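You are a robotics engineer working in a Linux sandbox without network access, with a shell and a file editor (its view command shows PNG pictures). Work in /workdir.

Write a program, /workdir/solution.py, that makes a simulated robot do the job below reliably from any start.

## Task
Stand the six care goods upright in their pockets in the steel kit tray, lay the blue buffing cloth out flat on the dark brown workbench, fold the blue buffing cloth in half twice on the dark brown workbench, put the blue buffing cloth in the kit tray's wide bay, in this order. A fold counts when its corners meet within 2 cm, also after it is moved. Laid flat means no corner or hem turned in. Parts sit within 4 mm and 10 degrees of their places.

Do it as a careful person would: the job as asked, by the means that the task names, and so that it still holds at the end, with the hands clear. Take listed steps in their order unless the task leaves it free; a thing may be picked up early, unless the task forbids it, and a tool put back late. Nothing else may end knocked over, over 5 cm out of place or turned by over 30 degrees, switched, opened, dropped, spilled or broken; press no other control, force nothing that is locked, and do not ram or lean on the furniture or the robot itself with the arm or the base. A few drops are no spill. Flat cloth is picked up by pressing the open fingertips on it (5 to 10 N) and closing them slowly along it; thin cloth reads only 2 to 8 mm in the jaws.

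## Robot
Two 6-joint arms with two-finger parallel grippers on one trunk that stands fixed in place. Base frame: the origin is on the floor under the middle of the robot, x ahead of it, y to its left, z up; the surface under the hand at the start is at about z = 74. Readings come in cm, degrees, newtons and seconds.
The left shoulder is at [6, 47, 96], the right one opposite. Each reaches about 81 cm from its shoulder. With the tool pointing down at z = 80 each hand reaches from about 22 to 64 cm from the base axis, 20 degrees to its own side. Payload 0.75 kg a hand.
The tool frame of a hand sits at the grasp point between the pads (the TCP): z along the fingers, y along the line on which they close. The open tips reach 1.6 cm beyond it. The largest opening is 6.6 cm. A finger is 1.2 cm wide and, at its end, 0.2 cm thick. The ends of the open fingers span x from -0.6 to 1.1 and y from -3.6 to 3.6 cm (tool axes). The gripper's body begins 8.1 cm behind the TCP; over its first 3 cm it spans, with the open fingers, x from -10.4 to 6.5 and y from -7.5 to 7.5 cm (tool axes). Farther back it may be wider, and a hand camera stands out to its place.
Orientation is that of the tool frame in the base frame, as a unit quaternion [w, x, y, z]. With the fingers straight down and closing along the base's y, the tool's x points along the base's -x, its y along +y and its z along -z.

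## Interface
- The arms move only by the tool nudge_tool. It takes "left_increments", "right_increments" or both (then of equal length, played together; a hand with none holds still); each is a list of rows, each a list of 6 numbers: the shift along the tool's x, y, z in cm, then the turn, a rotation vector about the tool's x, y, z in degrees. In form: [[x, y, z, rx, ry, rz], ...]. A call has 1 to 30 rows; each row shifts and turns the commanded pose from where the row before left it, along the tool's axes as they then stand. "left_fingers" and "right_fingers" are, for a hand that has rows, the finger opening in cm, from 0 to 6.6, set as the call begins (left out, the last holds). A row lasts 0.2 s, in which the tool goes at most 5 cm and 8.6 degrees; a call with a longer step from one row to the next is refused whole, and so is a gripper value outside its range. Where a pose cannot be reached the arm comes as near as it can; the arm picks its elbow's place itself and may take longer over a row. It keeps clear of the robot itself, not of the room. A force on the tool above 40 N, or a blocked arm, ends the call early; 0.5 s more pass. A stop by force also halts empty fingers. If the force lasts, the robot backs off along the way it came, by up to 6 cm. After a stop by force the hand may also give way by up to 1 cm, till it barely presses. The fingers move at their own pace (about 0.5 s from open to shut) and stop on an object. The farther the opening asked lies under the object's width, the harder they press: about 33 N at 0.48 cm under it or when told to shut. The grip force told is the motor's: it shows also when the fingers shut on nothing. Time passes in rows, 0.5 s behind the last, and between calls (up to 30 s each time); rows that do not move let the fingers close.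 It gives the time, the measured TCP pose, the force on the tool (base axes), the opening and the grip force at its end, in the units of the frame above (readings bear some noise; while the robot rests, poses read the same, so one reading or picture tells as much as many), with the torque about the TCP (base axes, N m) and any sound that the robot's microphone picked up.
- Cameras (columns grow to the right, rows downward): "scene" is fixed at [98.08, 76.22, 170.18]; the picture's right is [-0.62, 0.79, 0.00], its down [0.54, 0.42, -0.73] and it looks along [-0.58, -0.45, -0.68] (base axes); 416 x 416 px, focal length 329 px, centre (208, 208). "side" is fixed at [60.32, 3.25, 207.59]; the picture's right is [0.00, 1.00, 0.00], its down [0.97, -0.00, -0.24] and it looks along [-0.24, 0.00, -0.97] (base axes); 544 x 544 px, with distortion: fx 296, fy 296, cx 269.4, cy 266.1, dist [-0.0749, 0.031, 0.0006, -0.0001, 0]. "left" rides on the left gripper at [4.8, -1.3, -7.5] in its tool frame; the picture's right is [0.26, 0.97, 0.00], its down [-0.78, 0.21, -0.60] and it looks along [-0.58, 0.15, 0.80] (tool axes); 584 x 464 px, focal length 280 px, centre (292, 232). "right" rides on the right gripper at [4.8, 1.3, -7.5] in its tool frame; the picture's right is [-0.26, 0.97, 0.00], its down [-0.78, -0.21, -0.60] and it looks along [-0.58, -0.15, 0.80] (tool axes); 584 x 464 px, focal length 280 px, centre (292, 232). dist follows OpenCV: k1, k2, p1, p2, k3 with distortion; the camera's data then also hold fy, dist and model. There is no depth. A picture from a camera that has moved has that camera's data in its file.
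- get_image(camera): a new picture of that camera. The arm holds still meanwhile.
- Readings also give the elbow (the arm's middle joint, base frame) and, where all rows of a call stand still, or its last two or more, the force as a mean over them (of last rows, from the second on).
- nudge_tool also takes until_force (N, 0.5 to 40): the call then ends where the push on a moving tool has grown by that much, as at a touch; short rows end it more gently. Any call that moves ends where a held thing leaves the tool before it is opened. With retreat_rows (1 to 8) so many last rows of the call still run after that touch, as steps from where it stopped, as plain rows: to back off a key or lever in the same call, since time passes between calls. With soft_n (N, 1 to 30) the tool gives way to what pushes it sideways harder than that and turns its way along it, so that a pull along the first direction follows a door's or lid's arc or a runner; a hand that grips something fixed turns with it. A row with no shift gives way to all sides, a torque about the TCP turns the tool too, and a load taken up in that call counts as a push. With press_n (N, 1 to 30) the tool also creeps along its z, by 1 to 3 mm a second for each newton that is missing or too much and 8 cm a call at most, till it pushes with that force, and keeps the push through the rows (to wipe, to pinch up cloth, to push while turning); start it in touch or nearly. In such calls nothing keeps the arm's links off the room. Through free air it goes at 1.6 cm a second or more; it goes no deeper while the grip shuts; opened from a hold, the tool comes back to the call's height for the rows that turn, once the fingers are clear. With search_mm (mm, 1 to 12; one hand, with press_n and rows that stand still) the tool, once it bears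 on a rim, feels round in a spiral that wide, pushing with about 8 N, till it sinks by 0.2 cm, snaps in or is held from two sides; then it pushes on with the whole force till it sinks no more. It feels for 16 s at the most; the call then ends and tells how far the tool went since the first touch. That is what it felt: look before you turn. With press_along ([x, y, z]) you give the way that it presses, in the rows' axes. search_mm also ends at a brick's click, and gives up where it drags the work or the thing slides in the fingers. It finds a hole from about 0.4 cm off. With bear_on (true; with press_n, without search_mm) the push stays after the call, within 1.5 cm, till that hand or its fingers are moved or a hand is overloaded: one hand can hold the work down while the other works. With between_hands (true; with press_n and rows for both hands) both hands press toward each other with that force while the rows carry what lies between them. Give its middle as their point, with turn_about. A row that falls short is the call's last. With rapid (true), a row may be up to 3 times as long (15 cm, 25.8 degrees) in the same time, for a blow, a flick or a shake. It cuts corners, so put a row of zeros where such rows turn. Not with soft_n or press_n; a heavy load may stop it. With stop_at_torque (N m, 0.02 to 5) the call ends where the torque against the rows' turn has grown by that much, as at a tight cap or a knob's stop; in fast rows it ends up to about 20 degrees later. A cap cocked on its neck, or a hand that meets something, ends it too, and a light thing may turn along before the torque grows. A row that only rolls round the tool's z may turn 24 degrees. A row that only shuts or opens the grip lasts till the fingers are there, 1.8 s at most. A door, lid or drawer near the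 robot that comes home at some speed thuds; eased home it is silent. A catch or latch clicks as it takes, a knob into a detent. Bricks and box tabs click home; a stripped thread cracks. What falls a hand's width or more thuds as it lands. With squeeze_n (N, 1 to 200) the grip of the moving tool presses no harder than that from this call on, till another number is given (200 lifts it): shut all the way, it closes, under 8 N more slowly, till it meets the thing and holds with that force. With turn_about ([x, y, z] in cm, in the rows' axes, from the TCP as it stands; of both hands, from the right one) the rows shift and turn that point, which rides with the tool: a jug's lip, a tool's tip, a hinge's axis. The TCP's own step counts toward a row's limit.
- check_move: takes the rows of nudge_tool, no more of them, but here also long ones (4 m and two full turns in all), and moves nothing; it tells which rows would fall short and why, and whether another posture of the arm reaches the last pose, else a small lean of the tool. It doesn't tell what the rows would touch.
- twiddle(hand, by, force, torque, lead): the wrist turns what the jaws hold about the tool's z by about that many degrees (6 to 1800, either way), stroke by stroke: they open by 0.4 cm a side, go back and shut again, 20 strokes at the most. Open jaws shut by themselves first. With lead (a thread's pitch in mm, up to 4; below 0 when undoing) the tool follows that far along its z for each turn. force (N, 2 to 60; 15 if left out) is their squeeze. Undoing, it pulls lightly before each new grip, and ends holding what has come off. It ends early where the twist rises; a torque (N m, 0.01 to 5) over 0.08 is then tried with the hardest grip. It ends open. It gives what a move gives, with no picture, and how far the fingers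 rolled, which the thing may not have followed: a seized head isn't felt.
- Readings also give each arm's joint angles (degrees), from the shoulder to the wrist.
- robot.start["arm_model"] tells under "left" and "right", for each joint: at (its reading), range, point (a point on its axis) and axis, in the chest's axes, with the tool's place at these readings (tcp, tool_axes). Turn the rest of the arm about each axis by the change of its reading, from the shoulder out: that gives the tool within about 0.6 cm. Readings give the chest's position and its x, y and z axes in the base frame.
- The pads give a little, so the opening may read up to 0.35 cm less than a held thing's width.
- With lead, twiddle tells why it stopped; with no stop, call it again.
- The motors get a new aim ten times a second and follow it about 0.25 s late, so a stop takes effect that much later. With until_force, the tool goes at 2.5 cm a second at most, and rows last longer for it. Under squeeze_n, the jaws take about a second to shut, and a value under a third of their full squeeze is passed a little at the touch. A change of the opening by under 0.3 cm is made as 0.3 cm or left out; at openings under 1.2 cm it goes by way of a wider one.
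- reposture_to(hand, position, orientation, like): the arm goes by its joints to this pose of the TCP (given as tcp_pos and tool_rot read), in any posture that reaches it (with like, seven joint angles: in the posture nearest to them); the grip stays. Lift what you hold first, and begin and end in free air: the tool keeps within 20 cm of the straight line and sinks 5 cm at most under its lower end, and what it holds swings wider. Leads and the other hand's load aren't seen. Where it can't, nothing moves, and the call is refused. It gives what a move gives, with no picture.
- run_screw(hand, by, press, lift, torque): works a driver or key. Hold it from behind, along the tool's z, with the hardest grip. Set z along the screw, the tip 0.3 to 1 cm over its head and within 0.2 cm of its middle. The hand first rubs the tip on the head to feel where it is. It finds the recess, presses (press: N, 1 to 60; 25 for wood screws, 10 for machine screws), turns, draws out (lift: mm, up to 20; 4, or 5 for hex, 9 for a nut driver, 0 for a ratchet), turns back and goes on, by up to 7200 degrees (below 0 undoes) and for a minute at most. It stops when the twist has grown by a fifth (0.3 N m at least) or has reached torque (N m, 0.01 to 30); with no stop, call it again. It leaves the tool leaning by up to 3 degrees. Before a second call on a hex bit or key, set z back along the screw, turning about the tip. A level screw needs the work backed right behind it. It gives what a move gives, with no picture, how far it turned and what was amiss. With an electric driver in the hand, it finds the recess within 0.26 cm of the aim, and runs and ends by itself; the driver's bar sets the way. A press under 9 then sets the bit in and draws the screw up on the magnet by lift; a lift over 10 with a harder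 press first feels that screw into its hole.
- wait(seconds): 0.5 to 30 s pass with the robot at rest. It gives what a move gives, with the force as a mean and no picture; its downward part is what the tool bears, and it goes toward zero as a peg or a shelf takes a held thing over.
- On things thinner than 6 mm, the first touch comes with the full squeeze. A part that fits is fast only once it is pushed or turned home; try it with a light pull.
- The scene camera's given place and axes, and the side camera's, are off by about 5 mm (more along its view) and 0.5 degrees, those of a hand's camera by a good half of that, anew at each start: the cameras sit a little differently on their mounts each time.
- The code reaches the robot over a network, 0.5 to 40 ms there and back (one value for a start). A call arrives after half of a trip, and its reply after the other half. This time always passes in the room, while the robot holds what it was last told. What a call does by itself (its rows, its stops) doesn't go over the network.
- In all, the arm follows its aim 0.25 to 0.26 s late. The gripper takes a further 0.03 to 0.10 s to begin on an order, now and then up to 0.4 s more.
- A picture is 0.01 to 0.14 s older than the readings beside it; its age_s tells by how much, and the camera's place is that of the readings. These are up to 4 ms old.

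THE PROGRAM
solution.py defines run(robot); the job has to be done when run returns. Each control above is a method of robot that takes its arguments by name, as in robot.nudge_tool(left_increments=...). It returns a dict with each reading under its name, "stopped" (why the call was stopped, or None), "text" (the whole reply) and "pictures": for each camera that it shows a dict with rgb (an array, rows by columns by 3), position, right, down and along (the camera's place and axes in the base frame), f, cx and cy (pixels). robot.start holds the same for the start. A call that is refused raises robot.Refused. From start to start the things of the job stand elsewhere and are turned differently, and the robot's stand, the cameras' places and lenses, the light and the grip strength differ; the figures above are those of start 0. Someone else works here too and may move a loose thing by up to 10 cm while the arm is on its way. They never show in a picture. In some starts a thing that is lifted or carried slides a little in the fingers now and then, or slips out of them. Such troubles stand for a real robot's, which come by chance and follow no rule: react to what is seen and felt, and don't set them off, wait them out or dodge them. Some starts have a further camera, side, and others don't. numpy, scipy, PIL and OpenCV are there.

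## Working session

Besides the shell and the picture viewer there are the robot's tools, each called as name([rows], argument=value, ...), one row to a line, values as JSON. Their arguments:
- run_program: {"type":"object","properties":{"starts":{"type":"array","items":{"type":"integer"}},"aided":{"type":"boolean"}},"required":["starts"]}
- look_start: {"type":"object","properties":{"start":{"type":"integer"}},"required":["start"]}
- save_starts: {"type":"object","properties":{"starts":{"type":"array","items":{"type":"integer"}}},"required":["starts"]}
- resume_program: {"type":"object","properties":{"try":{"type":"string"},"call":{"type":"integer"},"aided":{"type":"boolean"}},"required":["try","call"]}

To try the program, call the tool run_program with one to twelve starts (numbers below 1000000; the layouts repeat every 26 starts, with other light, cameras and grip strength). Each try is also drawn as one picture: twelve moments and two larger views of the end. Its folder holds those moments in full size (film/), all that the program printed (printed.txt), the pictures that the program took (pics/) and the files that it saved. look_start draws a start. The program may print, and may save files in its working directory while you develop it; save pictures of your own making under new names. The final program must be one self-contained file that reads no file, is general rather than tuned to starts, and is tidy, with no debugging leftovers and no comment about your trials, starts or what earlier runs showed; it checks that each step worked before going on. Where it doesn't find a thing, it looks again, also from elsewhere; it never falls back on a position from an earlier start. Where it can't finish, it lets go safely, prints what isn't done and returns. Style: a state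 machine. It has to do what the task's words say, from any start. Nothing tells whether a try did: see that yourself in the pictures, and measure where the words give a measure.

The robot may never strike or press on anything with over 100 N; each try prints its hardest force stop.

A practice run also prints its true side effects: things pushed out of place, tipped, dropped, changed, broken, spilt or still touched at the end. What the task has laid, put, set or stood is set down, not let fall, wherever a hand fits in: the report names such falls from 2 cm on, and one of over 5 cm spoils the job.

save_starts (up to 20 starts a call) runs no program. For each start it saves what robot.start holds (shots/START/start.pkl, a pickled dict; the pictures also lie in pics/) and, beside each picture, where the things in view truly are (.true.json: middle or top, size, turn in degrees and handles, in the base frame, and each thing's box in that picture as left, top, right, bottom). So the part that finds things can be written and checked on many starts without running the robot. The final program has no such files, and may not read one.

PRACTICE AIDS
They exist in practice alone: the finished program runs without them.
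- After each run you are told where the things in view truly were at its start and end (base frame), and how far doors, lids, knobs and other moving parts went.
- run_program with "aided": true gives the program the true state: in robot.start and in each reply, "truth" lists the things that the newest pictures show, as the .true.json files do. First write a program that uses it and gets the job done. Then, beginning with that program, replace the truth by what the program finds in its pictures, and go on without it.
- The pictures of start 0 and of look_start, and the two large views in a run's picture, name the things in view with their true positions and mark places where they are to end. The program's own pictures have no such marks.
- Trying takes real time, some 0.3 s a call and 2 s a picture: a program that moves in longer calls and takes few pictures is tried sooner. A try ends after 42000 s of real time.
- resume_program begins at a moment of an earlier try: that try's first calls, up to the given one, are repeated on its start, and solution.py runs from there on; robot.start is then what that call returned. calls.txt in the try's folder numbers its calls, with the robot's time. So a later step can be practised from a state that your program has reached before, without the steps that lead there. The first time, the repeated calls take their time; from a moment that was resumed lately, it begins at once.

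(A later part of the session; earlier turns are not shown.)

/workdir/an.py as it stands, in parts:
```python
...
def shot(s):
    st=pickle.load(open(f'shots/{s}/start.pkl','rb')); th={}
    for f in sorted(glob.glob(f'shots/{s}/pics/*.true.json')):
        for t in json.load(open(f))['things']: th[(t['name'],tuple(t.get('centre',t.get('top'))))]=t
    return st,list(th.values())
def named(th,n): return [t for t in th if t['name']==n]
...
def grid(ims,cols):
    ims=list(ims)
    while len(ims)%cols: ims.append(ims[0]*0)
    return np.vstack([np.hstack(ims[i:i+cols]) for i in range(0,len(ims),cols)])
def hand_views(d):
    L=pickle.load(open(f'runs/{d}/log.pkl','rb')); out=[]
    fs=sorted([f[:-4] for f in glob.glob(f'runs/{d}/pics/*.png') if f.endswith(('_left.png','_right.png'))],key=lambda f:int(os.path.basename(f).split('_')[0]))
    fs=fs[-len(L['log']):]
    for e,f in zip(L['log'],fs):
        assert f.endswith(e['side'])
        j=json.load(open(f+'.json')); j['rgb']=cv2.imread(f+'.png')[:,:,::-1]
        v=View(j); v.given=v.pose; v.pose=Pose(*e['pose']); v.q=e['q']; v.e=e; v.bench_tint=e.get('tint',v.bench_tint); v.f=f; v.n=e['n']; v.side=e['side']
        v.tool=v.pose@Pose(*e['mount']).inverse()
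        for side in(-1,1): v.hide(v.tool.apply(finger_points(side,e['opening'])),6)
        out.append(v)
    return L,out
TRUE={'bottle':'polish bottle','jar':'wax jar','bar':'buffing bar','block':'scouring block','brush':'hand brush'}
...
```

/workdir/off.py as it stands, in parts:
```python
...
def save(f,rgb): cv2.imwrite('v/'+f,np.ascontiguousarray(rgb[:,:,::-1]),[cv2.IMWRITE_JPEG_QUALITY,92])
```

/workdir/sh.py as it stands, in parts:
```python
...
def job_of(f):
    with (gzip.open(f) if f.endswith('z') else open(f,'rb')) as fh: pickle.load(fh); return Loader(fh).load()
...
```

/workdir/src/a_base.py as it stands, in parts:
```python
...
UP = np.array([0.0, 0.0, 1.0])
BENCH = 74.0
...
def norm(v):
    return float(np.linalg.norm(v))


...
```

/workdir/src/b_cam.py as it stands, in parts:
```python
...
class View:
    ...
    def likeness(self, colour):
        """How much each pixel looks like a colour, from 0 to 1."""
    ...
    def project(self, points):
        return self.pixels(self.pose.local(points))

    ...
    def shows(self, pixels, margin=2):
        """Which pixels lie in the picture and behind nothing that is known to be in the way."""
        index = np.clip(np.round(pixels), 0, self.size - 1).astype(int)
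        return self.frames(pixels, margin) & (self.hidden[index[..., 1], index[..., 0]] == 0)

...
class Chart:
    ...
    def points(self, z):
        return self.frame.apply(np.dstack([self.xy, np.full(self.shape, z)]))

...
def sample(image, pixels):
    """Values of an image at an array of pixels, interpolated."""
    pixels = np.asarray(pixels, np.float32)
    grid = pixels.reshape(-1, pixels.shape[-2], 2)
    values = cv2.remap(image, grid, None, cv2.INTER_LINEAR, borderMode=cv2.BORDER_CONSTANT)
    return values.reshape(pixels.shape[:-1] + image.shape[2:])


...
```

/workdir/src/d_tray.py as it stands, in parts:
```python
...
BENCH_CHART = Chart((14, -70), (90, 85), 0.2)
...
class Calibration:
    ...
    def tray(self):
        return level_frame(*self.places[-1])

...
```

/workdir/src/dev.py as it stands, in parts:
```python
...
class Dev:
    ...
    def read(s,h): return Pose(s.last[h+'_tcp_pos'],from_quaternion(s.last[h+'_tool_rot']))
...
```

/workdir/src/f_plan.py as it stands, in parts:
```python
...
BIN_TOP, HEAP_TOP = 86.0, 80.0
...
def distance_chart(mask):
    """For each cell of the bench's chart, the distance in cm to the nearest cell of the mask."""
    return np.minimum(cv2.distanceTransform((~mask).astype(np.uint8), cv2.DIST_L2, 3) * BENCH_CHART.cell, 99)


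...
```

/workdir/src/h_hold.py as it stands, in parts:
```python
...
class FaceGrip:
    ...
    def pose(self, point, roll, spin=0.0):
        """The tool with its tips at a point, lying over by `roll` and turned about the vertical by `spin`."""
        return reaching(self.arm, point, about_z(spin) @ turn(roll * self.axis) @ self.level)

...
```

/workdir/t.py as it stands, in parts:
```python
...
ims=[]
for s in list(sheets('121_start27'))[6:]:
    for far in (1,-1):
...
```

```bash
cd /workdir; cat src/j_job.py
```

```text
# ---------------------------------------------------------------- the job

# x, y, z, heading of the camera, lean
SURVEY_POSES = ((42, 20, 106, -25, 20), (40, 50, 106, 10, 20), (40, 8, 108, -90, 10), (34, 8, 108, -150, -15))
MORE_SURVEY_POSES = ((50, 35, 104, 0, 10), (36, 50, 106, -90, 0), (40, 20, 106, 90, 0), (36, 30, 106, 180, -10))
RIGHT_POSES = ((40, -12, 104, 45, 0), (36, -25, 102, -40, -10), (40, -14, 102, 140, 0), (44, -4, 100, 30, 30),
               (34, -18, 106, -110, 0))


class Machine:
    """A state machine. Each state is a method that returns the next one; after trouble, `recover` names it."""

    def __init__(self):
        self.attempts = collections.Counter()

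    def run(self, state):
        while state:
            try:
                state = state()
            except Trouble as trouble:
                state = self.recover(state, trouble)

    def attempt(self, what, limit):
        """Count a try at something; false once it has been tried too often."""
        self.attempts[what] += 1
        return self.attempts[what] <= limit


class Job(Machine):
    """Gets to know the bench and the arms, and stands the goods in their pockets."""

    def __init__(self, robot):
        super().__init__()
        self.body = Body(robot)
        self.left, self.right = self.body.arms
        self.calibration = self.world = self.grain = self.blank = None
        self.transfer = self.held = None

    def visit(self, arm, poses):
        """Look from those of the poses, all high above the bench, that are in reach."""
        views = []
        for x, y, z, yaw, lean in poses:
            q = arm.joints_for(Pose([x, y, z], pointing_down(yaw, lean)), np.zeros(6))
            if q is not None:
                self.body.travel(arm, q, fingers=OPEN)
                views.append(self.body.look(arm))
        return views

    # getting to know the bench and the arms

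    def wake(self):
        for arm in self.body.arms:
            self.body.synchronise(arm)
        return self.find_tray

    def guess_tray(self):
        """The tray's rough place by the fixed cameras, or by the left hand's if they do not show it well."""
        for arm in self.body.arms:
            self.body.park(arm)
        guesses = [search_tray(self.body.picture(camera)) for camera in self.body.fixed_cameras]
        if max(score for score, _ in guesses) < 0.3 or not self.attempt("tray by the fixed cameras", 2):
            self.attempts["tray by the fixed cameras"] = 0
            guesses = [search_tray(view) for view in self.visit(self.left, MORE_SURVEY_POSES)]
        return max(guesses, key=lambda guess: guess[0])[1]

    def find_tray(self):
        for arm in self.body.arms:
            arm.errors[:] = 0
        self.calibration = Calibration(self.body.arms, self.guess_tray())
        return self.calibrate_left

    def calibrate_left(self):
        """Learn the left arm's faults from how it sees the tray from several sides."""
        arm, calibration = self.left, self.calibration
        self.blank = self.body.look(arm)
        views, options, good = [self.blank], calibration.viewpoints(arm, self.blank), 0
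        while good < 5:
            if not options or len(views) > good + 3:
                raise Trouble("the tray is not where it was seen")
            q, _ = options.pop(int(np.argmax([calibration.gain(arm, *option) for option in options])))
            self.body.travel(arm, q, fingers=OPEN)
            views.append(self.body.look(arm))
            align_view(views[-1], calibration.tray)
            share, information = fit_view(views[-1], calibration.tray)
            good += share > 0.7 and calibration.add(arm, views[-1], information)
        arm.mount = fit_mount(arm, views)
        self.world = World(calibration.tray)
        return self.survey

    def calibrate_right(self):
        """Learn the right arm's faults from the bench's mottle, as the left hand's camera charted it."""
        arm = self.right
        self.body.park(self.left)
        views, good = self.visit(arm, RIGHT_POSES), 0
        for view in views:
            view.pose = arm.camera_at(view.q)[0]
            matches, information = fit_to_bench(view, self.grain)
            good += matches >= 12 and self.calibration.add(arm, view, information, of_tray=False)
        if good < 3:
            raise Trouble("the right hand's camera does not know the bench again")
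        arm.mount = fit_mount(arm, views)
        self.body.park(arm)
        return self.choose

    def locate_tray(self):
        """Look at the whole tray with the empty left hand, and find it anew if it has been moved. Returns the view."""
        arm, world = self.left, self.world
        self.body.park(self.right)
        for tries in range(4):
            places = list(itertools.islice(arm.viewpoints(world.tray.apply([STRIP / 2, 0, FOAM]), (28, 33, 38), 87), 8))
            if not places:
                break
            self.body.travel(arm, places[tries * 3 % len(places)], fingers=OPEN)
            view = self.body.look(arm)
            world.tray_touched()
            if world.track_tray(view):
                return view
            world.move_tray(search_tray(view, world.tray.p[:2] - 34, world.tray.p[:2] + 34)[1])
            world.tray_touched(3)
            if world.track_tray(view):
                return view
            world.move_tray(self.guess_tray())
        raise Trouble("the tray is not found")

    # the goods

    def seated(self, view, pocket):
        """The good that a view shows standing in a pocket, or None."""
        world, view = self.world, copy.copy(view)
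        thing = world.in_pocket(pocket)
        seat, distance = thing.pose, norm(thing.middle - view.pose.p)
        for other in world.things:
            if other.pocket not in (None, pocket) and norm(other.middle - view.pose.p) < distance:
                view.hide(other.points, 2)
        if view.shows(view.project(thing.points[thing.points[:, 2] > FOAM])).mean() < 0.5:
            return None
        thing.fit(view, np.eye(3), (0.2, 0.2, 0.4, 2, 2, 2), 0.5)
        miss = seat.twist_to(thing.pose)
        P('  seated', pocket, '%.2f %.2f' % (thing.score, thing.sharpness), miss)
        least = 0.3 if any(other.pocket == pocket and other.checked for other in world.things) else 0.62
        return thing if thing.score > least and norm(miss[:2]) < 0.7 and miss[2] < 0.6 and norm(miss[3:5]) < 9 else None

    def identify(self, views):
        """Work out from the views which goods stand in their pockets and where the others are."""
        world = self.world
        world.things = [world.in_pocket(pocket, True) for pocket in range(len(POCKETS))
                        if any(self.seated(view, pocket) for view in views)]
        for name, kind in KINDS.items():
            placed = [thing for thing in world.things if thing.kind is kind]
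            lacking, loose = sum(pocket[0] == name for pocket in POCKETS) - len(placed), []
            for upright in (True, False):
                if sum(thing.score > 0.8 for thing in loose) < lacking:
                    for level, view in itertools.product((BENCH, FLOOR, FOAM), views):
                        loose += spot(view, kind, lambda p: world.on_bench(p) and world.level_at(p) == level, level, upright)
                    loose = distinct([thing for thing in loose if thing.score > 0.6
                                      and all(norm(thing.middle - other.middle) > 3 for other in placed)], views)
            world.things += loose[:lacking]

    def survey(self):
        """Find the tray and all the goods, in their pockets or not."""
        views = [self.locate_tray()] + self.visit(self.left, SURVEY_POSES)
        if self.grain is None:
            grains = [bench_grain(view) for view in views]
            self.grain = sum(grain for grain, _ in grains) / np.maximum(sum(bare for _, bare in grains), 1)
        self.identify(views)
        if len(self.world.things) < len(POCKETS):
            views += self.visit(self.left, MORE_SURVEY_POSES)
            self.identify(views)
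        self.world.chart(views)
        for t in self.world.things: P(t.kind.name, t.pocket, round(t.score, 2), t.middle, round(heading(t.pose.R[:, 0])), t.upright)
        return self.choose if self.right.mount is not self.right.given_mount else self.calibrate_right

    def choose(self):
        loose = [thing for thing in self.world.things if thing.pocket is None and self.attempts[thing.kind.name] < 14]
        self.transfer = plan_next(self.world, self.body.arms, loose)
        if self.transfer is None:
            done = sum(thing.pocket is not None for thing in self.world.things) == len(POCKETS)
            return None if done or not self.attempt("look for more goods", 2) else self.survey
        self.attempts[self.transfer.thing.kind.name] += 1
        t = self.transfer; P('PLAN', t.thing.kind.name, t.arm.side, 'lean', t.lean, 'askew', t.askew, 'width', t.width, 'pocket', t.pocket, t.thing.middle, '->', t.target.p, 'cost %.1f' % t.cost)
        return self.approach

    def approach(self):
        """Bring the open hand near the thing and look at it closely."""
        transfer, body = self.transfer, self.body
        arm, thing = transfer.arm, transfer.thing
        body.park(body.other(arm))
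        body.rise(arm)
        body.travel(arm, transfer.viewpoint(self.blank), 85, transfer.wide)
        view, before = body.look(arm), thing.pose
        others = spot(view, thing.kind, lambda p: norm(p - thing.middle) < 4, thing.points[:, 2].min(), thing.upright)
        thing.refit(view)
        P('  close look %.2f' % thing.score, before.twist_to(thing.pose), [round(o.score, 2) for o in others])
        if others and others[0].score > max(thing.score + 0.03, 0.7):
            thing.pose = others[0].pose
            return self.choose
        if thing.score < 0.55:
            raise Trouble("the %s is not where it was seen" % thing.kind.name)
        if any(arm.joints_for(tool, transfer.joints) is None for tool in transfer.way_in()):
            return self.choose
        return self.grip

    def grip(self):
        """Lower the fingers round the thing, shut them and lift it a little."""
        transfer, body = self.transfer, self.body
        arm, thing = transfer.arm, transfer.thing
        high, standoff, tool = transfer.way_in()
        body.travel(arm, arm.joints_for(high, transfer.joints), 85)
        body.move(arm, [standoff], 2.0)
        body.settle([arm], 0.4)
        view = body.look(arm)
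        P('  standoff %.2f %.2f' % (view.shows(view.project(thing.points)).mean(), thing.agreement(view)))
        if view.shows(view.project(thing.points)).mean() > 0.5 and thing.agreement(view) < 0.35:
            raise Trouble("the %s is not under the hand" % thing.kind.name)
        body.move(arm, [tool], 1.0)
        before = thing.pose
        thing.fit(body.look(arm), np.eye(3), (1, 1, 0.2, 0.3, 0.3, 5 * bool(thing.kind.symmetry) + 0.1), 0.6)
        P('  at grasp %.2f %.2f' % (thing.score, thing.sharpness), before.twist_to(thing.pose), 'tool miss', arm.tool.twist_to(thing.pose @ transfer.approach))
        if thing.score < 0.45:
            raise Trouble("the %s is not between the fingers" % thing.kind.name)
        tool = thing.pose @ transfer.approach
        if norm(arm.tool.p - tool.p) > 0.3 and arm.joints_for(tool) is not None:
            body.move(arm, [tool], 0.6, free=False)
            body.settle([arm], 0.3)
        body.fingers([arm], 0.0, squeeze_n=thing.kind.squeeze)
        P('  gripped', arm.opening, arm.grip, arm.tool.twist_to(tool))
        if not transfer.width - 0.6 < arm.opening < transfer.width + 0.5 + abs(transfer.askew) / 20:
            raise Trouble("the fingers did not close on the %s" % thing.kind.name)
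        if transfer.askew:
            thing.pose = resting(thing.kind, about_z(transfer.askew) @ thing.pose.R, thing.middle[:2]).pose
            return self.release
        self.held = transfer.grasp.inverse()
        body.move(arm, [arm.tool_at(arm.goal).shifted(3.0 * UP)], 1.0, free=False)
        self.look_at_held()
        return self.carry

    def holds(self):
        return self.held is not None and self.transfer.arm.opening > self.transfer.width - 0.7

    def look_at_held(self):
        """Measure how the thing sits in the fingers; returns the view."""
        arm, kind = self.transfer.arm, self.transfer.thing.kind
        if not self.holds():
            raise Trouble("the %s has left the fingers" % kind.name)
        view, tool = self.body.look(arm), arm.tool
        thing = Thing(kind, tool @ self.held).refit_held(view, tool)
        before = self.held
        if thing.score > 0.45:
            self.held = tool.inverse() @ thing.pose
        LOG[-1]['held'] = (kind.name, thing.pose.p, thing.pose.R)
        P('  held %.2f %.2f' % (thing.score, thing.sharpness), before.twist_to(self.held), arm.opening)
        view.hide(thing.points, 5)
        return view

    def carry(self):
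        transfer = self.transfer
        arm = transfer.arm
        end = (transfer.target @ self.held.inverse()).shifted((3.6 if transfer.pocket is not None else 2.0) * UP)
        joints = arm.line(transfer.path(self.world, arm.tool_at(arm.goal), end, self.held), 2.2)
        if joints is None:
            high = arm.joints_for(end.shifted(6 * UP), np.zeros(6))
            if high is None:
                raise Trouble("the %s hand cannot carry the %s there" % (arm.side, transfer.thing.kind.name))
            self.body.rise(arm, 90)
            self.body.travel(arm, high, 90)
            self.body.move(arm, [end], 2.0)
        else:
            self.body.follow({arm: joints})
        return self.set_down if transfer.pocket is None else self.seat

    def set_down(self):
        """Stand the held thing on the bench."""
        transfer, body = self.transfer, self.body
        arm, kind = transfer.arm, transfer.thing.kind
        self.look_at_held()
        tool = transfer.target @ self.held.inverse()
        body.move(arm, [tool.shifted(1.0 * UP)], 1.2)
        body.settle([arm], 0.3)
        body.move(arm, [tool.shifted(-0.35 * UP)], 0.4, free=False)
        transfer.thing.pose = resting(kind, transfer.target.R, (arm.tool @ self.held).apply(kind.middle)[:2]).pose
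        P('  set down', (arm.tool @ self.held).p, arm.force)
        return self.release

    def seat(self):
        """Line the held thing up over its pocket by sight and ease it in, a corner first."""
        transfer, body, world = self.transfer, self.body, self.world
        arm, place = transfer.arm, world.tray.inverse() @ transfer.target
        tool_for = lambda pose: seat @ pose @ self.held.inverse()
        straight = lambda height: tool_for(Pose(height * UP, np.eye(3)))
        height = lambda: seat.local((arm.tool @ self.held).p)[2]
        seat = transfer.target
        for tries in range(5):
            world.tray_touched(1.0 if tries else 0.5)
            sighting = world.track_tray(self.look_at_held())
            for rise in (7, 12):
                if (not sighting or sighting[1] > 0.12) and arm.joints_for(straight(rise)) is not None:
                    body.move(arm, [straight(rise)], 2.0)
                    sighting = world.track_tray(self.look_at_held()) or sighting
            if not sighting:
                raise Trouble("the tray is not where it was seen")
            seat, transfer.target = sighting[0] @ place, world.tray @ place
            entries = transfer.entries(world, self.held)
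            if not entries:
                break
            above, *inward = entries[tries // 2 % len(entries)]
            body.move(arm, [tool_for(above.shifted(0.8 * UP))], 1.6)
            body.move(arm, [tool_for(above)], 0.5)
            sighting = world.track_tray(self.look_at_held()) or sighting
            seat = sighting[0] @ place
            P('  ABOVE', len(entries), turn_of(above.R), (seat.inverse() @ arm.tool @ self.held).twist_to(above), 'doubt %.2f' % sighting[1])
            body.move(arm, [tool_for(inward[0])], 0.3, free=False)
            P('  DIP', (seat.inverse() @ arm.tool @ self.held).twist_to(inward[0]), arm.force)
            body.move(arm, [tool_for(pose) for pose in inward[1:]], 0.35, free=False)
            self.look_at_held()
            P('  UPRIGHT', (seat.inverse() @ arm.tool @ self.held).twist_to(inward[-1]), arm.force)
            if height() < 1.55 and (arm.tool @ self.held).R[2, 2] > 0.985:
                lowest = max(0.05, FOAM + 0.1 - straight(0).apply(finger_points(1, 0))[:, 2].min())
                body.move(arm, [straight(0.7), straight(min(lowest, 0.7))], 0.4, free=False)
                P('  HOME %.2f' % lowest, (seat.inverse() @ arm.tool @ self.held).p, arm.force)
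                if height() < lowest + 0.6:
                    transfer.thing.pose, transfer.thing.pocket = transfer.target, transfer.pocket
                    return self.release
            body.move(arm, [arm.tool_at(arm.goal).shifted(2.4 * UP)], 0.6, free=False)
        raise Trouble("the %s does not go into its pocket" % transfer.thing.kind.name)

    def release(self):
        """Let go and back off; what was put in a pocket is checked."""
        transfer, body = self.transfer, self.body
        arm = transfer.arm
        body.fingers([arm], transfer.wide if transfer.pocket is None else transfer.loose)
        self.held = None
        body.move(arm, [transfer.standoff(arm.tool_at(arm.goal))], 1.2, free=False)
        body.rise(arm)
        if transfer.pocket is not None:
            body.fingers([arm], OPEN)
            close = body.look(arm)
            views = (close, self.locate_tray())
            P('  TRUE', [(t['centre'], t['yaw'], t['tilt']) for t in true(transfer.thing.kind.name)], self.world.tray.p)
            if not any(self.seated(view, transfer.pocket) for view in views):
                raise Trouble("the %s does not sit in its pocket" % transfer.thing.kind.name)
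            transfer.thing.checked = True
        return self.choose

    def put_aside(self):
        """Stand the held thing somewhere on the bench, to be taken anew."""
        transfer = copy.copy(self.transfer)
        arm = transfer.arm
        foot = (arm.tool @ self.held).apply(transfer.thing.kind.points)[:, 2].min()
        self.body.move(arm, [arm.tool_at(arm.goal).shifted(max(RIM + 0.4 - foot, 0) * UP)], 0.8, free=False)
        self.look_at_held()
        transfer.thing.pose, transfer.joints = arm.tool @ self.held, arm.goal
        transfer.grasp = transfer.approach = self.held.inverse()
        transfer = plan_standing(self.world, [transfer], self.left.shoulder[:2])
        if transfer is None:
            raise Trouble("there is no place to stand the %s" % self.transfer.thing.kind.name)
        self.transfer = transfer
        return self.carry

    # when a step fails

    def recover(self, state, trouble):
        P('TROUBLE', state.__name__, trouble)
        if not self.attempt("trouble", 14):
            return None
        if self.holds():
            return self.put_aside
        return self.back_off

    def back_off(self):
        """Open the hands, lift them clear and look at everything anew."""
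        self.held = None
        for arm in self.body.arms:
            if arm.tool.p[2] < 90 and self.transfer and arm is self.transfer.arm:
                self.body.fingers([arm], max(arm.opening, self.transfer.loose))
            self.body.rise(arm)
        return self.survey if self.world else self.find_tray

    def finish(self):
        P('DONE', [t.pocket for t in self.world.things])
        for arm in self.body.arms:
            self.body.rise(arm)
            self.body.park(arm)
```

```bash
cd /workdir; cat > t1.py <<'E'
exec(open('an.py').read())
for s in range(26):
    try: st,th=shot(s)
    except Exception as e: print(s,'none'); continue
    tr=named(th,'steel kit tray')[0]; cl=[t for t in th if 'blue' in t['name']]
    g=sorted({(round(t['centre'][1]),round(t['centre'][0])) for t in th if t['name'] in TRUE.values()})
    print(s,'side' in st['pictures'],'tray',np.round(tr['centre'][:2]),round(tr['yaw']),'cloth',np.round(cl[0].get('centre',cl[0].get('top'))[:2]) if cl else None,[(x,y) for y,x in g[:3]])
E
python3 t1.py; grep -v "EXTRA\|why" runs/121_start50/out.txt | grep -A12 "^\[64[0-9]" | cut -c1-250 | sed -n '1,24p'
```

```text
0 True tray [38. 28.] -89 cloth [49. -6.] [(64, 8), (55, 13), (55, 23)]
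1 True tray [37. 32.] -91 cloth [47. -7.] [(63, 9), (60, 20), (60, 28)]
2 True tray [40. 24.] -180 cloth [42. -8.] [(58, -6), (61, 8), (71, 13)]
3 True tray [42. 50.] 177 cloth [41.  8.] [(67, 23), (55, 26), (72, 30)]
4 True tray [36. 27.] 171 cloth [ 38. -13.] [(58, -3), (45, -1), (63, 8)]
5 True tray [44. 53.] -93 cloth [47. 13.] [(68, 23), (59, 26), (76, 36)]
6 True tray [32. 26.] -88 cloth [ 33. -14.] [(68, -14), (47, 5), (62, 5)]
7 True tray [35. 28.] -92 cloth [ 42. -13.] [(45, 5), (53, 10), (58, 21)]
8 True tray [38. 48.] -89 cloth [38. 15.] [(70, 21), (54, 23), (56, 38)]
9 True tray [38. 31.] -90 cloth [44. -0.] [(54, 18), (66, 19), (60, 38)]
10 True tray [34. 24.] -86 cloth [ 37. -17.] [(57, -13), (51, 8), (58, 12)]
11 True tray [35. 27.] 89 cloth [33. -8.] [(49, -4), (56, -4), (71, 12)]
12 True tray [43. 54.] 178 cloth [40. 12.] [(59, 15), (55, 26), (72, 30)]
13 True tray [33. 28.] -92 cloth [ 37. -17.] [(51, -9), (47, -1), (56, 8)]
14 True tray [36. 25.] 74 cloth [ 39. -16.] [(60, -10), (57, 8), (64, 16)]
15 True tray [38. 46.] -100 cloth [43.  9.] [(70, 20), (67, 33), (56, 37)]
16 True tray [35. 28.] -94 cloth [ 33. -15.] [(56, -11), (55, -4), (53, 4)]
17 True tray [36. 14.] 91 cloth [ 42. -18.] [(53, 4), (60, 12), (54, 21)]
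18 True tray [40. 41.] -86 cloth [39. 10.] [(69, 23), (61, 25), (59, 45)]
19 True tray [40. 52.] -93 cloth [42.  9.] [(52, 22), (72, 26), (60, 36)]
20 True tray [38. 33.] -90 cloth [ 41. -12.] [(65, 12), (74, 20), (56, 28)]
21 True tray [38. 46.] -92 cloth [41. 16.] [(65, 14), (73, 28), (61, 34)]
22 True tray [33. 28.] -94 cloth [ 37. -19.] [(66, -3), (48, -1), (49, 8)]
23 True tray [40. 43.] -89 cloth [38. 11.] [(57, 20), (59, 33), (66, 40)]
24 True tray [33. 21.] 94 cloth [ 40. -21.] [(62, -16), (53, -13), (66, 4)]
25 True tray [35. 23.] 7 cloth [ 38. -13.] [(57, -1), (54, 12), (60, 18)]
[643 1024s]   pressed right lean 0.0 [ 0.7 -0.   2.1] F 24.7
[647 1028s]   pinched right 0.0
[653 1034s]   pressed right lean 0.0 [0.6 0.2 2.1] F 25.6
[657 1038s]   pinched right 0.0
[663 1043s]   pressed right lean 0.0 [0.7 0.1 2.1] F 25.8
[667 1047s]   pinched right 0.0
[667 1047s] TROUBLE spread the right hand does not get hold of the cloth
[676 1058s] TRUE decide open 0.95 top 76.2 [[52.5, 7.3, 0.1], [25.4, 1.6, 0.9], [28.2, -33.7, 0.3], [55.5, -30.3, 0.1]] gaps [27.5 27.7 35.4 37.7 43.9 47.7] level 47.7
[676 1058s]   views 3
[676 1058s]   shape [29.91 39.34] [1.1  1.48]
[676 1058s] VERDICT spread
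[676 1058s] KEPT spread
[676 1058s] SPREAD area 1123 [(2.4, array([53.,  6.]), array([ 56., -32.])), (2.5, array([ 29., -34.]), array([26.,  2.])), (3.8, array([ 29., -34.]), array([30.,  3.])), (8.1, array([ 29., -34.]), array([ 56., -32.]))]
[676 1058s]  plan [52.6  6.2] [ 56.38 -32.2 ] [(array([50.85,  3.95]), -39, 14.0), (array([ 55.63, -29.7 ]), 6, 0.0)] lay [ 49. -13.] 12 1 hang 28.0 cost 2.0
```

```bash
cd /workdir; sed -n 1,150p src/f_plan.py
```

```text
# ---------------------------------------------------------------- what stands where, and how to move it

BIN_TOP, HEAP_TOP = 86.0, 80.0
PLATE_FRONT, PLATE_TOP = 18.3, 84.0


@functools.lru_cache(maxsize=None)
def gripper_cloud(opening):
    """Points all over the gripper and the wrist, in the tool frame."""
    parts = [box_points(np.linspace(-10.4, 6.5, 12), np.linspace(-7.5, 7.5, 11), (-8.1,)),
             box_points((-10.4, 6.5), np.linspace(-7.5, 7.5, 11), (-9.6, -11.1)),
             round_points(*[(4.5, z) for z in (-14, -17, -20, -23)])[::3]]
    for side in (-1, 1):
        sections = finger_points(side, opening).reshape(3, 4, 3)
        for a, b in zip(sections, sections[1:]):
            corners = np.linspace(a, b, 8)
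            parts += [corners.reshape(-1, 3), ((corners[:, :2] + corners[:, 2:]) / 2).reshape(-1, 3)]
    return np.vstack(parts)


def distance_chart(mask):
    """For each cell of the bench's chart, the distance in cm to the nearest cell of the mask."""
    return np.minimum(cv2.distanceTransform((~mask).astype(np.uint8), cv2.DIST_L2, 3) * BENCH_CHART.cell, 99)


def on_chart(chart, points):
    """Values of a chart of the bench under the points."""
    index = np.clip(np.round(BENCH_CHART.cells(points)), 0, np.array(BENCH_CHART.shape[::-1]) - 1).astype(int)
    return chart[index[..., 1], index[..., 0]]


class World:
    """What is known to stand on the bench."""

    def __init__(self, tray):
        self.tray, self.tray_doubt = tray, np.zeros((3, 3))
        self.things, self.cramped = [], []
        self.bare = np.zeros(BENCH_CHART.shape, bool)
        self.to_bin = self.to_cloth = self.to_any = self.room = distance_chart(self.bare)

    def chart(self, views):
        """Note where the bench is bare, and where the bin and the cloth are."""
        self.bare = np.any([bench_grain(view)[1] > 0 for view in views], axis=0)
        points = BENCH_CHART.points(BENCH)

        def covered_by(colour):
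            seen = np.any([(sample(view.likeness(colour), view.project(points)) > 0.5) & view.shows(view.project(points))
                           for view in views], axis=0)
            return cv2.morphologyEx((seen & ~self.bare).astype(np.uint8), cv2.MORPH_OPEN, np.ones((7, 7), np.uint8)) > 0

        self.to_bin = distance_chart(covered_by("orange")) - 2.5
        self.to_cloth = distance_chart(covered_by("blue") & (ndimage.binary_fill_holes(
            cv2.morphologyEx(self.bare.astype(np.uint8), cv2.MORPH_CLOSE, np.ones((25, 25), np.uint8)))))

    def chart_room(self, views, cloth):
        """Note the open bench on which the cloth may be laid, and how far each place is from what stands there."""
        bare = np.any([bench_grain(view)[1] > 0 for view in views], axis=0)
        self.bare = self.bare | bare
        points = BENCH_CHART.points(BENCH)
        tray = (np.abs(self.tray.local(points)[..., :2]) < TRAY_HALF).all(2)
        free = ndimage.binary_fill_holes(cv2.morphologyEx((bare | cloth).astype(np.uint8), cv2.MORPH_CLOSE, np.ones((15, 15)))) & ~tray
        rags = np.any([(sample(view.likeness("yellow"), view.project(points)) > 0.5) & view.shows(view.project(points)) for view in views], 0)
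        rags = ndimage.binary_opening(rags & ~bare & ~ndimage.binary_dilation(tray, iterations=40), iterations=3)
        self.to_cloth = distance_chart(rags)
        standing = [np.linalg.norm(points - thing.middle, axis=2) < 5 for thing in self.things if thing.pocket is None]
        standing = np.any([tray, rags, self.to_bin < 0, points[..., 0] < PLATE_FRONT, *standing], 0)
        self.to_any, self.room = distance_chart(standing), distance_chart(standing | ~free)

    def surface(self):
        """Where the bench is, going by its bare parts."""
        seen = cv2.morphologyEx(self.bare.astype(np.uint8), cv2.MORPH_OPEN, np.ones((15, 15), np.uint8))
        return cv2.fillConvexPoly(np.zeros_like(seen), cv2.convexHull(cv2.findNonZero(seen)), 1) > 0

    def tray_touched(self, by=1.0):
        self.tray_doubt = self.tray_doubt + np.diag((by * vec(0.3, 0.3, 1.0)) ** 2)

    def move_tray(self, tray):
        for thing in self.things:
            if thing.pocket is not None:
                thing.pose = tray @ self.tray.inverse() @ thing.pose
        self.tray = tray

    def track_tray(self, view):
        """Fit a hand's view to the tray, and move the tray by its likely share of the misfit.

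        Returns the tray as it stands relative to that camera and how unsure its pockets' place is, or None."""
        view, read = copy.copy(view), view.pose
        for thing in self.things:
            if thing.pocket is not None:
                view.hide(thing.points, 4)
        goods = np.max([view.likeness(colour) for colour in ("red", "yellow", "green", "pink", "blue")], axis=0) > 0.7
        view.hidden = view.hidden | cv2.dilate(cv2.erode(goods.astype(np.uint8), np.ones((5, 5))), np.ones((15, 15)))
        lever = -np.column_stack([np.eye(6)[:, :2], np.append(np.radians(np.cross(UP, read.p - self.tray.p)), UP)])
        scatter = np.linalg.inv(spread(0.2, 0.2, 0.15, 0.4, 0.4, 0.4)) + lever @ self.tray_doubt @ lever.T
        fits = []
        for shift in [np.zeros(3)] + [0.6 * direction(angle) for angle in range(0, 360, 60)]:
            view.pose = read
            share, information = fit_view(view, self.tray.shifted(shift), np.linalg.inv(scatter), (12, 8, 5, 3, 3))
            fits.append((share - 0.05 * norm(shift), shift, view.pose, information))
            if share > 0.85:
                break
        share, shift, pose, information = max(fits, key=lambda fit: fit[0])
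        P('  tray share %.2f' % share, len(fits), len(visible_edges(view, self.tray)[0]), shift, read.twist_to(pose))
        if share < 0.68:
            return None
        seen = read @ pose.inverse() @ self.tray.shifted(shift)
        x, y, yaw = self.tray_doubt @ lever.T @ np.linalg.solve(scatter, read.twist_to(pose))
        noise = np.linalg.inv(information + 1e-3 * np.eye(6))
        self.tray_doubt = self.tray_doubt - self.tray_doubt @ lever.T @ np.linalg.solve(scatter + noise, lever @ self.tray_doubt)
        self.move_tray(self.tray.moved(vec(x + shift[0], y + shift[1], 0, 0, 0, yaw)))
        swing = np.hstack([np.eye(3), np.radians(np.cross(np.eye(3), seen.apply((STRIP, 0, FOAM)) - read.p)).T])[:2]
        return seen, np.sqrt(np.trace(swing @ np.linalg.inv(np.linalg.inv(scatter) + information) @ swing.T))

    @staticmethod
    def on_bench(point):
        return 14 < point[0] < 88 and -60 < point[1] < 84

    def level_at(self, point):
        """The height of the surface under a point."""
        x, y, _ = self.tray.local(point)
        return BENCH if abs(x) > TRAY_HALF[0] or abs(y) > TRAY_HALF[1] else FOAM if x < STRIP_EDGE else FLOOR

    def pocket_pose(self, number, yaw=0.0):
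        return Pose(np.append(POCKETS[number][1], FLOOR), about_z(yaw))

    def in_pocket(self, number, checked=False):
        return Thing(KINDS[POCKETS[number][0]], self.tray @ self.pocket_pose(number), number, checked)

    def gaps(self, points, without=None):
        """The least distance of the points from each thing that is in the way."""
        local = self.tray.local(points)
        walls = np.maximum(np.abs((np.abs(local[:, :2]) - TRAY_HALF + 0.2).max(1)) - 0.2, local[:, 2] - RIM)
        foam = solid_distances(local - vec(STRIP, 0, BENCH), vec(3.55, 12, FOAM - BENCH))
        gaps = [points[:, 2] - BENCH, walls, foam, np.maximum(points[:, 0] - PLATE_FRONT, points[:, 2] - PLATE_TOP),
                np.maximum(on_chart(self.to_bin, points), points[:, 2] - BIN_TOP),
                np.maximum(on_chart(self.to_cloth, points), points[:, 2] - HEAP_TOP) + 0.3]
        return np.array([gap.min() for gap in gaps + [t.distances(points) for t in self.things if t is not without]])

    def carrying_path(self, start, end, cloud, without):
        """Poses from start to end, each as low as lets the cloud pass over everything."""
        twist = start.twist_to(end)
        shares = np.linspace(0, 1, int(max(norm(twist[:3]) / 1.5, norm(twist[3:]) / 8)) + 3)
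        poses, rises = [start.toward(end, share) for share in shares], []
        for pose in poses:
            points = pose.apply(cloud)
            rises.append(next((rise for rise in range(14) if self.gaps(points + rise * UP, without).min() > 1.0), 14))
        rises = ndimage.maximum_filter1d(rises, 3)
        steps = np.abs(np.subtract.outer(range(len(poses)), range(len(poses))))
```

```bash
cd /workdir; cat sh.py | head -40; ls runs/121_start50 | grep ck | tr '\n' ' '
```

```text
exec(open('an.py').read())
import re,gzip
def P(*a): pass
WHY=collections.Counter()
class Loader(pickle.Unpickler):
    def persistent_load(s,p): return None if p[0] in('none','robot') else globals()[p[1]] if p[0]=='cls' else KINDS[p[1]]
def job_of(f):
    with (gzip.open(f) if f.endswith('z') else open(f,'rb')) as fh: pickle.load(fh); return Loader(fh).load()
def sheets(d):
    L,vs=hand_views(d); world=job_of(sorted(glob.glob('runs/%s/ck_*.pkz'%d),key=os.path.getmtime)[-1]).world; true=None
    for l in open('runs/%s/out.txt'%d):
        m=re.match(r'\[(\d+) .*TRUE decide open (\S+) top (\S+) (\[\[.*\]\])',l)
        if m: true=(float(m[2]),float(m[3]),np.array(eval(m[4]))+BENCH*UP)
        m=re.match(r'\[(\d+) .* views (\d+)',l)
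        if m:
            s=Sheet(world); s.n=int(m[1]); s.true=true; s.run=d; s.views=[v for v in vs if v.n<=s.n][-int(m[2]):]
            for v in s.views: s.add(v)
            yield s
def mosaic(sheet,r=27,k=1.3,lines=(),text=''):
    im=np.zeros(BENCH_CHART.shape+(3,),np.uint8); best=np.zeros(BENCH_CHART.shape)
    for v in sheet.views:
        s=sharpness(v,CLOTH_POINTS); b=s>best; im[b]=sample(v.rgb,v.project(CLOTH_POINTS))[b]; best[b]=s[b]
    im=(255*(im/255.)**0.7).astype(np.uint8); px=lambda p:tuple(np.round(BENCH_CHART.cells(p)).astype(int).tolist())
    for t in sheet.tips(): cv2.circle(im,px(t.place),4,(255,0,0),1)
    if sheet.true:
        for c in sheet.true[2]: cv2.circle(im,px(c),1,(255,255,0),2)
    for i,(a,b) in enumerate(lines): cv2.line(im,px(a),px(b),((0,255,0),(255,0,255))[i>0],1)
    im=cv2.getRectSubPix(im,(int(r*8),int(r*10)),tuple(map(float,BENCH_CHART.cells(sheet.rectangle()[0].p)))).transpose(1,0,2)[::-1,::-1]
    im=cv2.resize(np.ascontiguousarray(im),None,fx=k,fy=k); cv2.putText(im,'%s/%d %s'%(sheet.run.replace('_start','.'),sheet.n,text),(2,12),0,0.42,(255,255,0)); return im
ck_326.pkz ck_346.pkz ck_384.pkz ck_419.pkz ck_433.pkz ck_470.pkz ck_493.pkz ck_504.pkz ck_523.pkz ck_558.pkz ck_598.pkz ck_635.pkz ck_676.pkz ck_717.pkz ck_735.pkz ck_776.pkz ck_823.pkz 
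```

```bash
cd /workdir; cat > t1.py <<'E'
exec(open('sh.py').read())
ims=[]
for d,ck,n in(('121_start50',635,346),('121_start16',368,349)):
    w=job_of('runs/%s/ck_%d.pkz'%(d,ck)).world
    L,V=hand_views(d); vs=[v for v in V if 326<v.n<=n and v.side=='right']
    print([(v.n,v.pose.p.round()) for v in vs], w.tray.p)
    ring=BENCH_CHART.points(BENCH)[np.abs(w.to_bin)<0.13]
    for v in vs:
        px=v.project(ring+11*UP); ok=v.shows(px)
        if ok.sum()<20: continue
        im=(255*(v.rgb/255.)**0.7).astype(np.uint8).copy()
        for p in px[ok]: cv2.circle(im,tuple(np.round(p).astype(int).tolist()),1,(0,255,0),1)
        cv2.putText(im,'%d'%(v.n),(5,25),0,0.8,(255,255,0),2); ims.append(im)
save('a.jpg',grid(ims[:6],3))
E
python3 t1.py
```

```text
bash: 16579 Killed                     python3 t1.py
```

View /workdir/v/a.jpg

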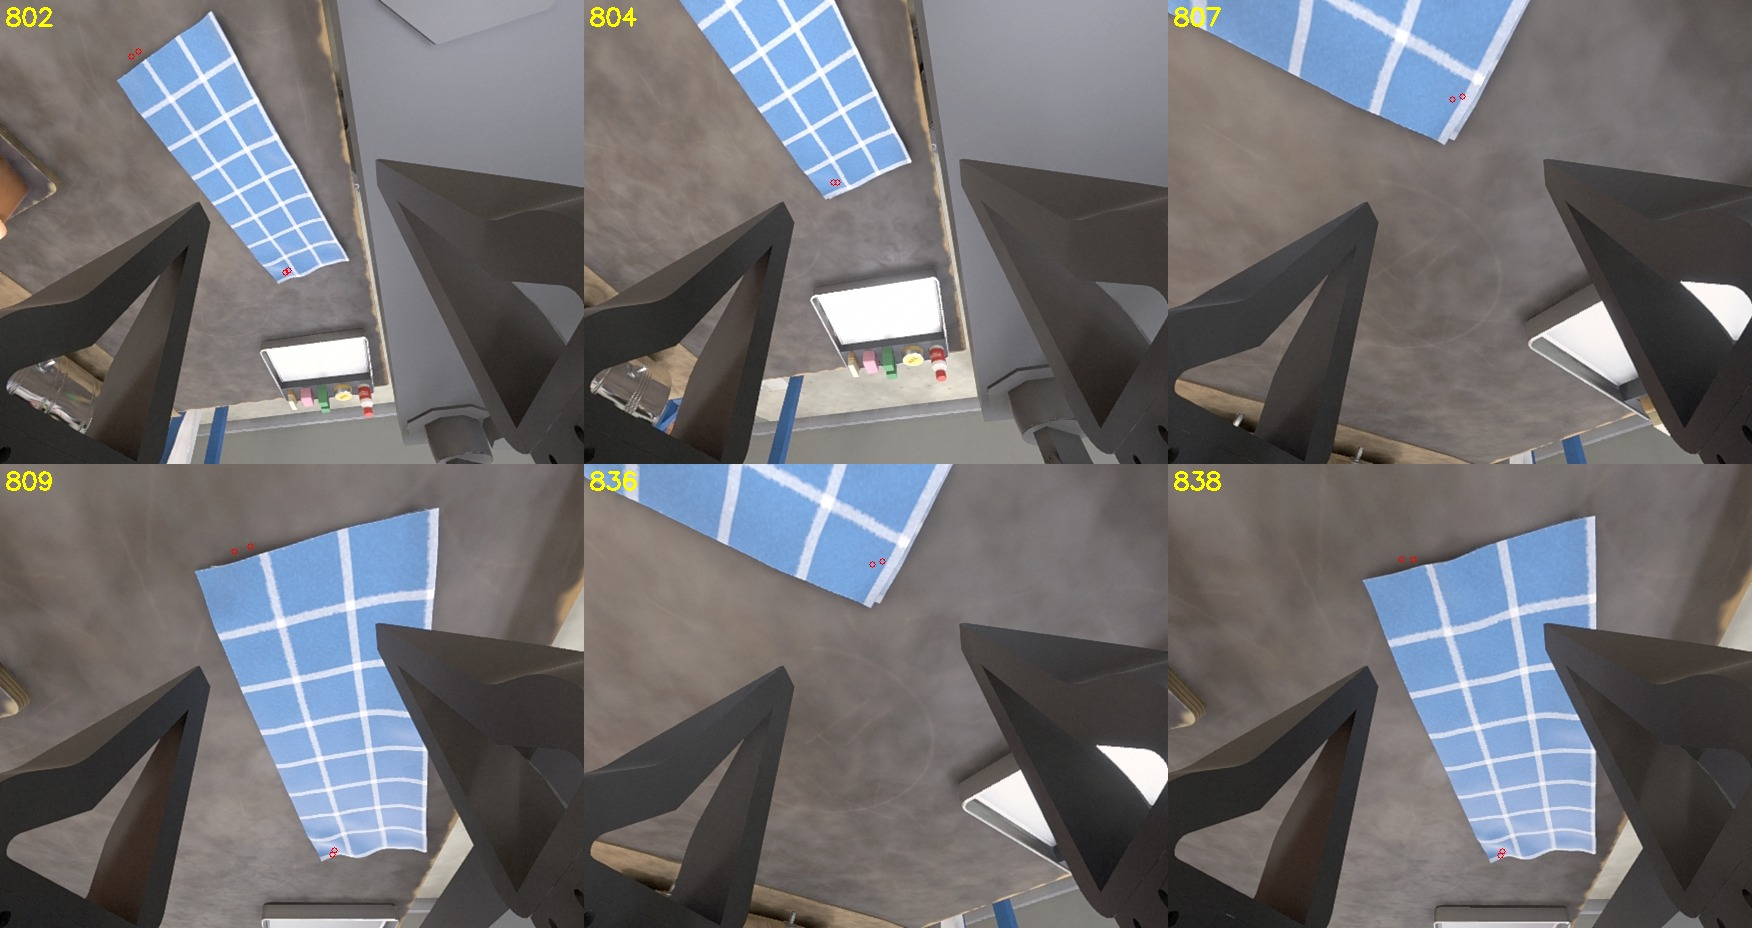

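```bash
cd /workdir; sed -i 's/^def hand_views(d):/def hand_views(d,want=lambda e:True):/; s/^        assert f.endswith(e\[.side.\])/        assert f.endswith(e["side"])\n        if not want(e): continue/' an.py; sed -i "s/L,V=hand_views(d);/L,V=hand_views(d,lambda e:326<e['n']<=n);/" t1.py; python3 t1.py
```

```text
[(329, array([ 21., -62., 114.])), (334, array([ 33., -50., 114.])), (336, array([ 41., -20., 113.])), (338, array([ 41., -12., 112.])), (340, array([ 45., -34., 113.])), (342, array([ 21., -24., 114.]))] [32.56 21.81  0.  ]
[(329, array([ 22., -61., 114.])), (334, array([ 29., -23., 113.])), (336, array([ 41., -20., 114.])), (342, array([ 49., -60., 114.])), (348, array([ 49., -40., 114.]))] [35.45 29.32  0.  ]
```

View /workdir/v/a.jpg

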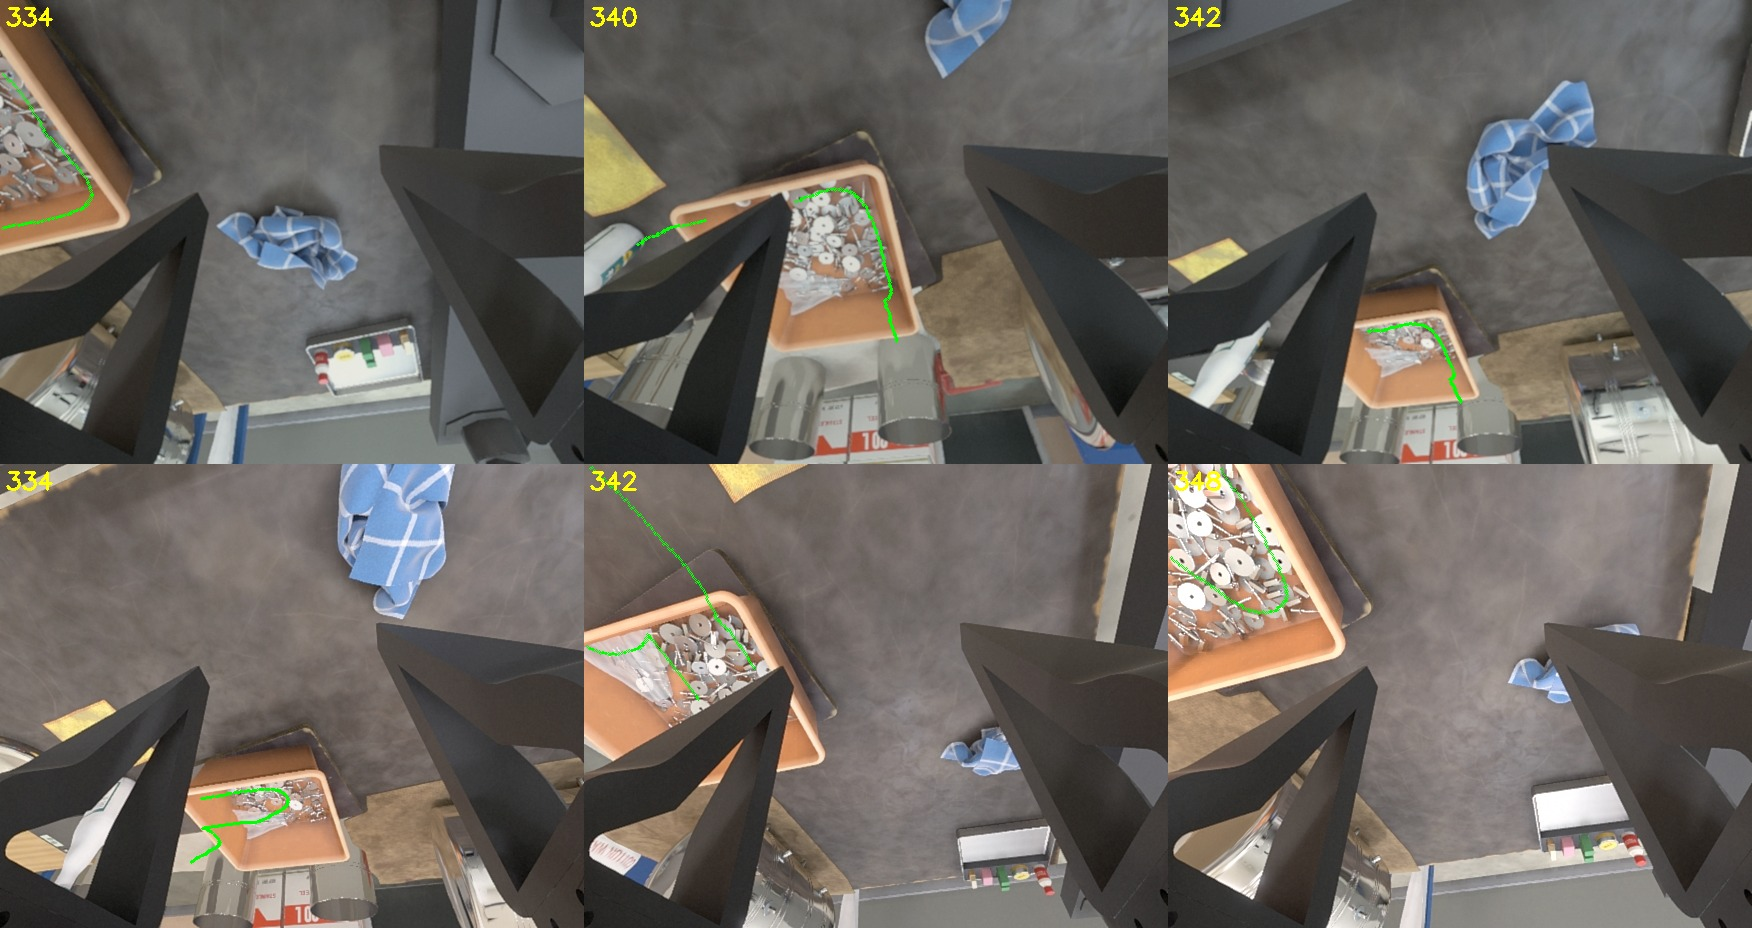

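```bash
cd /workdir; grep -n "def bench_grain" -A16 src/*.py | cut -d- -f3- ; grep -n "TINTS\|def likeness" -A9 src/b_cam.py | head -70; grep -n "BENCH_CHART =" src/*.py
```

```text
src/d_tray.py:153:def bench_grain(view):
    """The bench's mottle on the chart as a view shows it, and where the bench is bare."""
    points = BENCH_CHART.points(BENCH)
    pixels = view.project(points)
    steep = view.pose.p[2] - BENCH > 0.55 * np.linalg.norm(points - view.pose.p, axis=2)
    plain = cv2.GaussianBlur(sample(view.likeness("bench"), pixels), (0, 0), 1.5) > 0.6
    bare = cv2.erode((plain & steep & view.shows(pixels)).astype(np.float32), np.ones((5, 5)))
    shade = sample(view.shade, pixels)
    fine, coarse = (cv2.GaussianBlur(shade * bare, (0, 0), width) / (cv2.GaussianBlur(bare, (0, 0), width) + 1e-4)
                    for width in (1.5, 6))
    return np.clip(fine - coarse, -0.08, 0.08) * bare, bare


def fit_to_bench(view, grain):
    """Move the view's camera until the bench's mottle matches the known one. Returns the matches and their information."""
    start, fault, half = view.pose, np.zeros(6), 18
    for reach, noises in ((30, (30, 10, 4)), (8, (3, 1.5)), (4, (1.0,))):
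41:    def likeness(self, colour):
42-        """How much each pixel looks like a colour, from 0 to 1."""
43-        if colour not in self.likenesses:
44-            low, high = (np.array(COLOURS[colour]).T + self.bench_tint).astype(np.float32)
45-            least, most = self.tint_bounds
46-            inside = np.minimum(most - low, high - least) / np.float32((0.08, 0.08, 0.3))
47-            self.likenesses[colour] = np.clip(inside.min(2) + 0.5, 0, 1)
48-        return self.likenesses[colour]
49-
50-    def measure_bench(self):
src/d_tray.py:150:BENCH_CHART = Chart((14, -70), (90, 85), 0.2)
```

```bash
cd /workdir; python3 - <<'E'
s=open('src/f_plan.py').read()
s=s.replace('''    def chart_room(self, views, cloth):
        """Note the open bench on which the cloth may be laid, and how far each place is from what stands there."""
''','''    def chart_rim(self, views):
        """Note how far the bin's rim juts out: to where a view shows it at that height, and none sees past it."""
        points = BENCH_CHART.points(BIN_TOP)
        seen = lambda colour: np.any([ndimage.binary_opening((sample(view.likeness(colour), pixels) > 0.5) & view.shows(pixels), iterations=2)
                                      for view in views for pixels in [view.project(points)]], axis=0)
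        pieces, count = ndimage.label(seen("orange") & ~seen("bench") & (self.to_bin < 14))
        if count:
            rim = (pieces == 1 + np.bincount(pieces.ravel())[1:].argmax()).astype(np.uint8)
            self.to_bin = distance_chart(cv2.fillConvexPoly(rim, cv2.convexHull(cv2.findNonZero(rim)), 1) > 0) - 0.8

    def chart_room(self, views, cloth):
        """Note the open bench on which the cloth may be laid, and how far each place is from what stands there."""
''')
open('src/f_plan.py','w').write(s)
E
cat > t1.py <<'E'
exec(open('sh.py').read())
ims=[]
for d in('121_start50','121_start16','121_start15','121_start27'):
    cks=sorted(int(f.split('_')[-1][:-4]) for f in glob.glob('runs/%s/ck_*.pkz'%d)); t=open('runs/%s/out.txt'%d).read()
    a=int(re.search(r'\[(\d+) .*KEPT chart_bench',t)[1]); n=int(re.search(r'\[(\d+) .* views',t)[1])
    w=job_of('runs/%s/ck_%d.pkz'%(d,cks[-1])).world
    L,V=hand_views(d,lambda e:a<e['n']<=n); w.chart_rim(V)
    ring=BENCH_CHART.points(BENCH)[np.abs(w.to_bin)<0.13]; print(d,len(V),ring.min(0),ring.max(0))
    for v in sorted(V,key=lambda v:-v.shows(v.project(ring+12*UP)).sum()*1e3/norm(v.pose.p-ring.mean(0))**2)[:2]:
        px=v.project(ring+12*UP); ok=v.shows(px)
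        im=(255*(v.rgb/255.)**0.7).astype(np.uint8).copy()
        for p in px[ok]: cv2.circle(im,tuple(np.round(p).astype(int).tolist()),1,(0,255,0),1)
        cv2.putText(im,'%s %d'%(d,v.n),(5,25),0,0.8,(255,255,0),2); ims.append(cv2.resize(im,None,fx=.7,fy=.7))
save('a.jpg',grid(ims,4))
E
python3 t1.py
```

```text
121_start50 9 [ 55.2 -62.2  74. ] [ 86.6 -34.2  74. ]
121_start16 9 [ 58.8 -53.6  74. ] [ 89.8 -26.6  74. ]
121_start15 10 [ 62.6 -32.8  74. ] [ 89.8 -10.   74. ]
121_start27 8 [ 64.8 -52.4  74. ] [ 89.8 -24.8  74. ]
```

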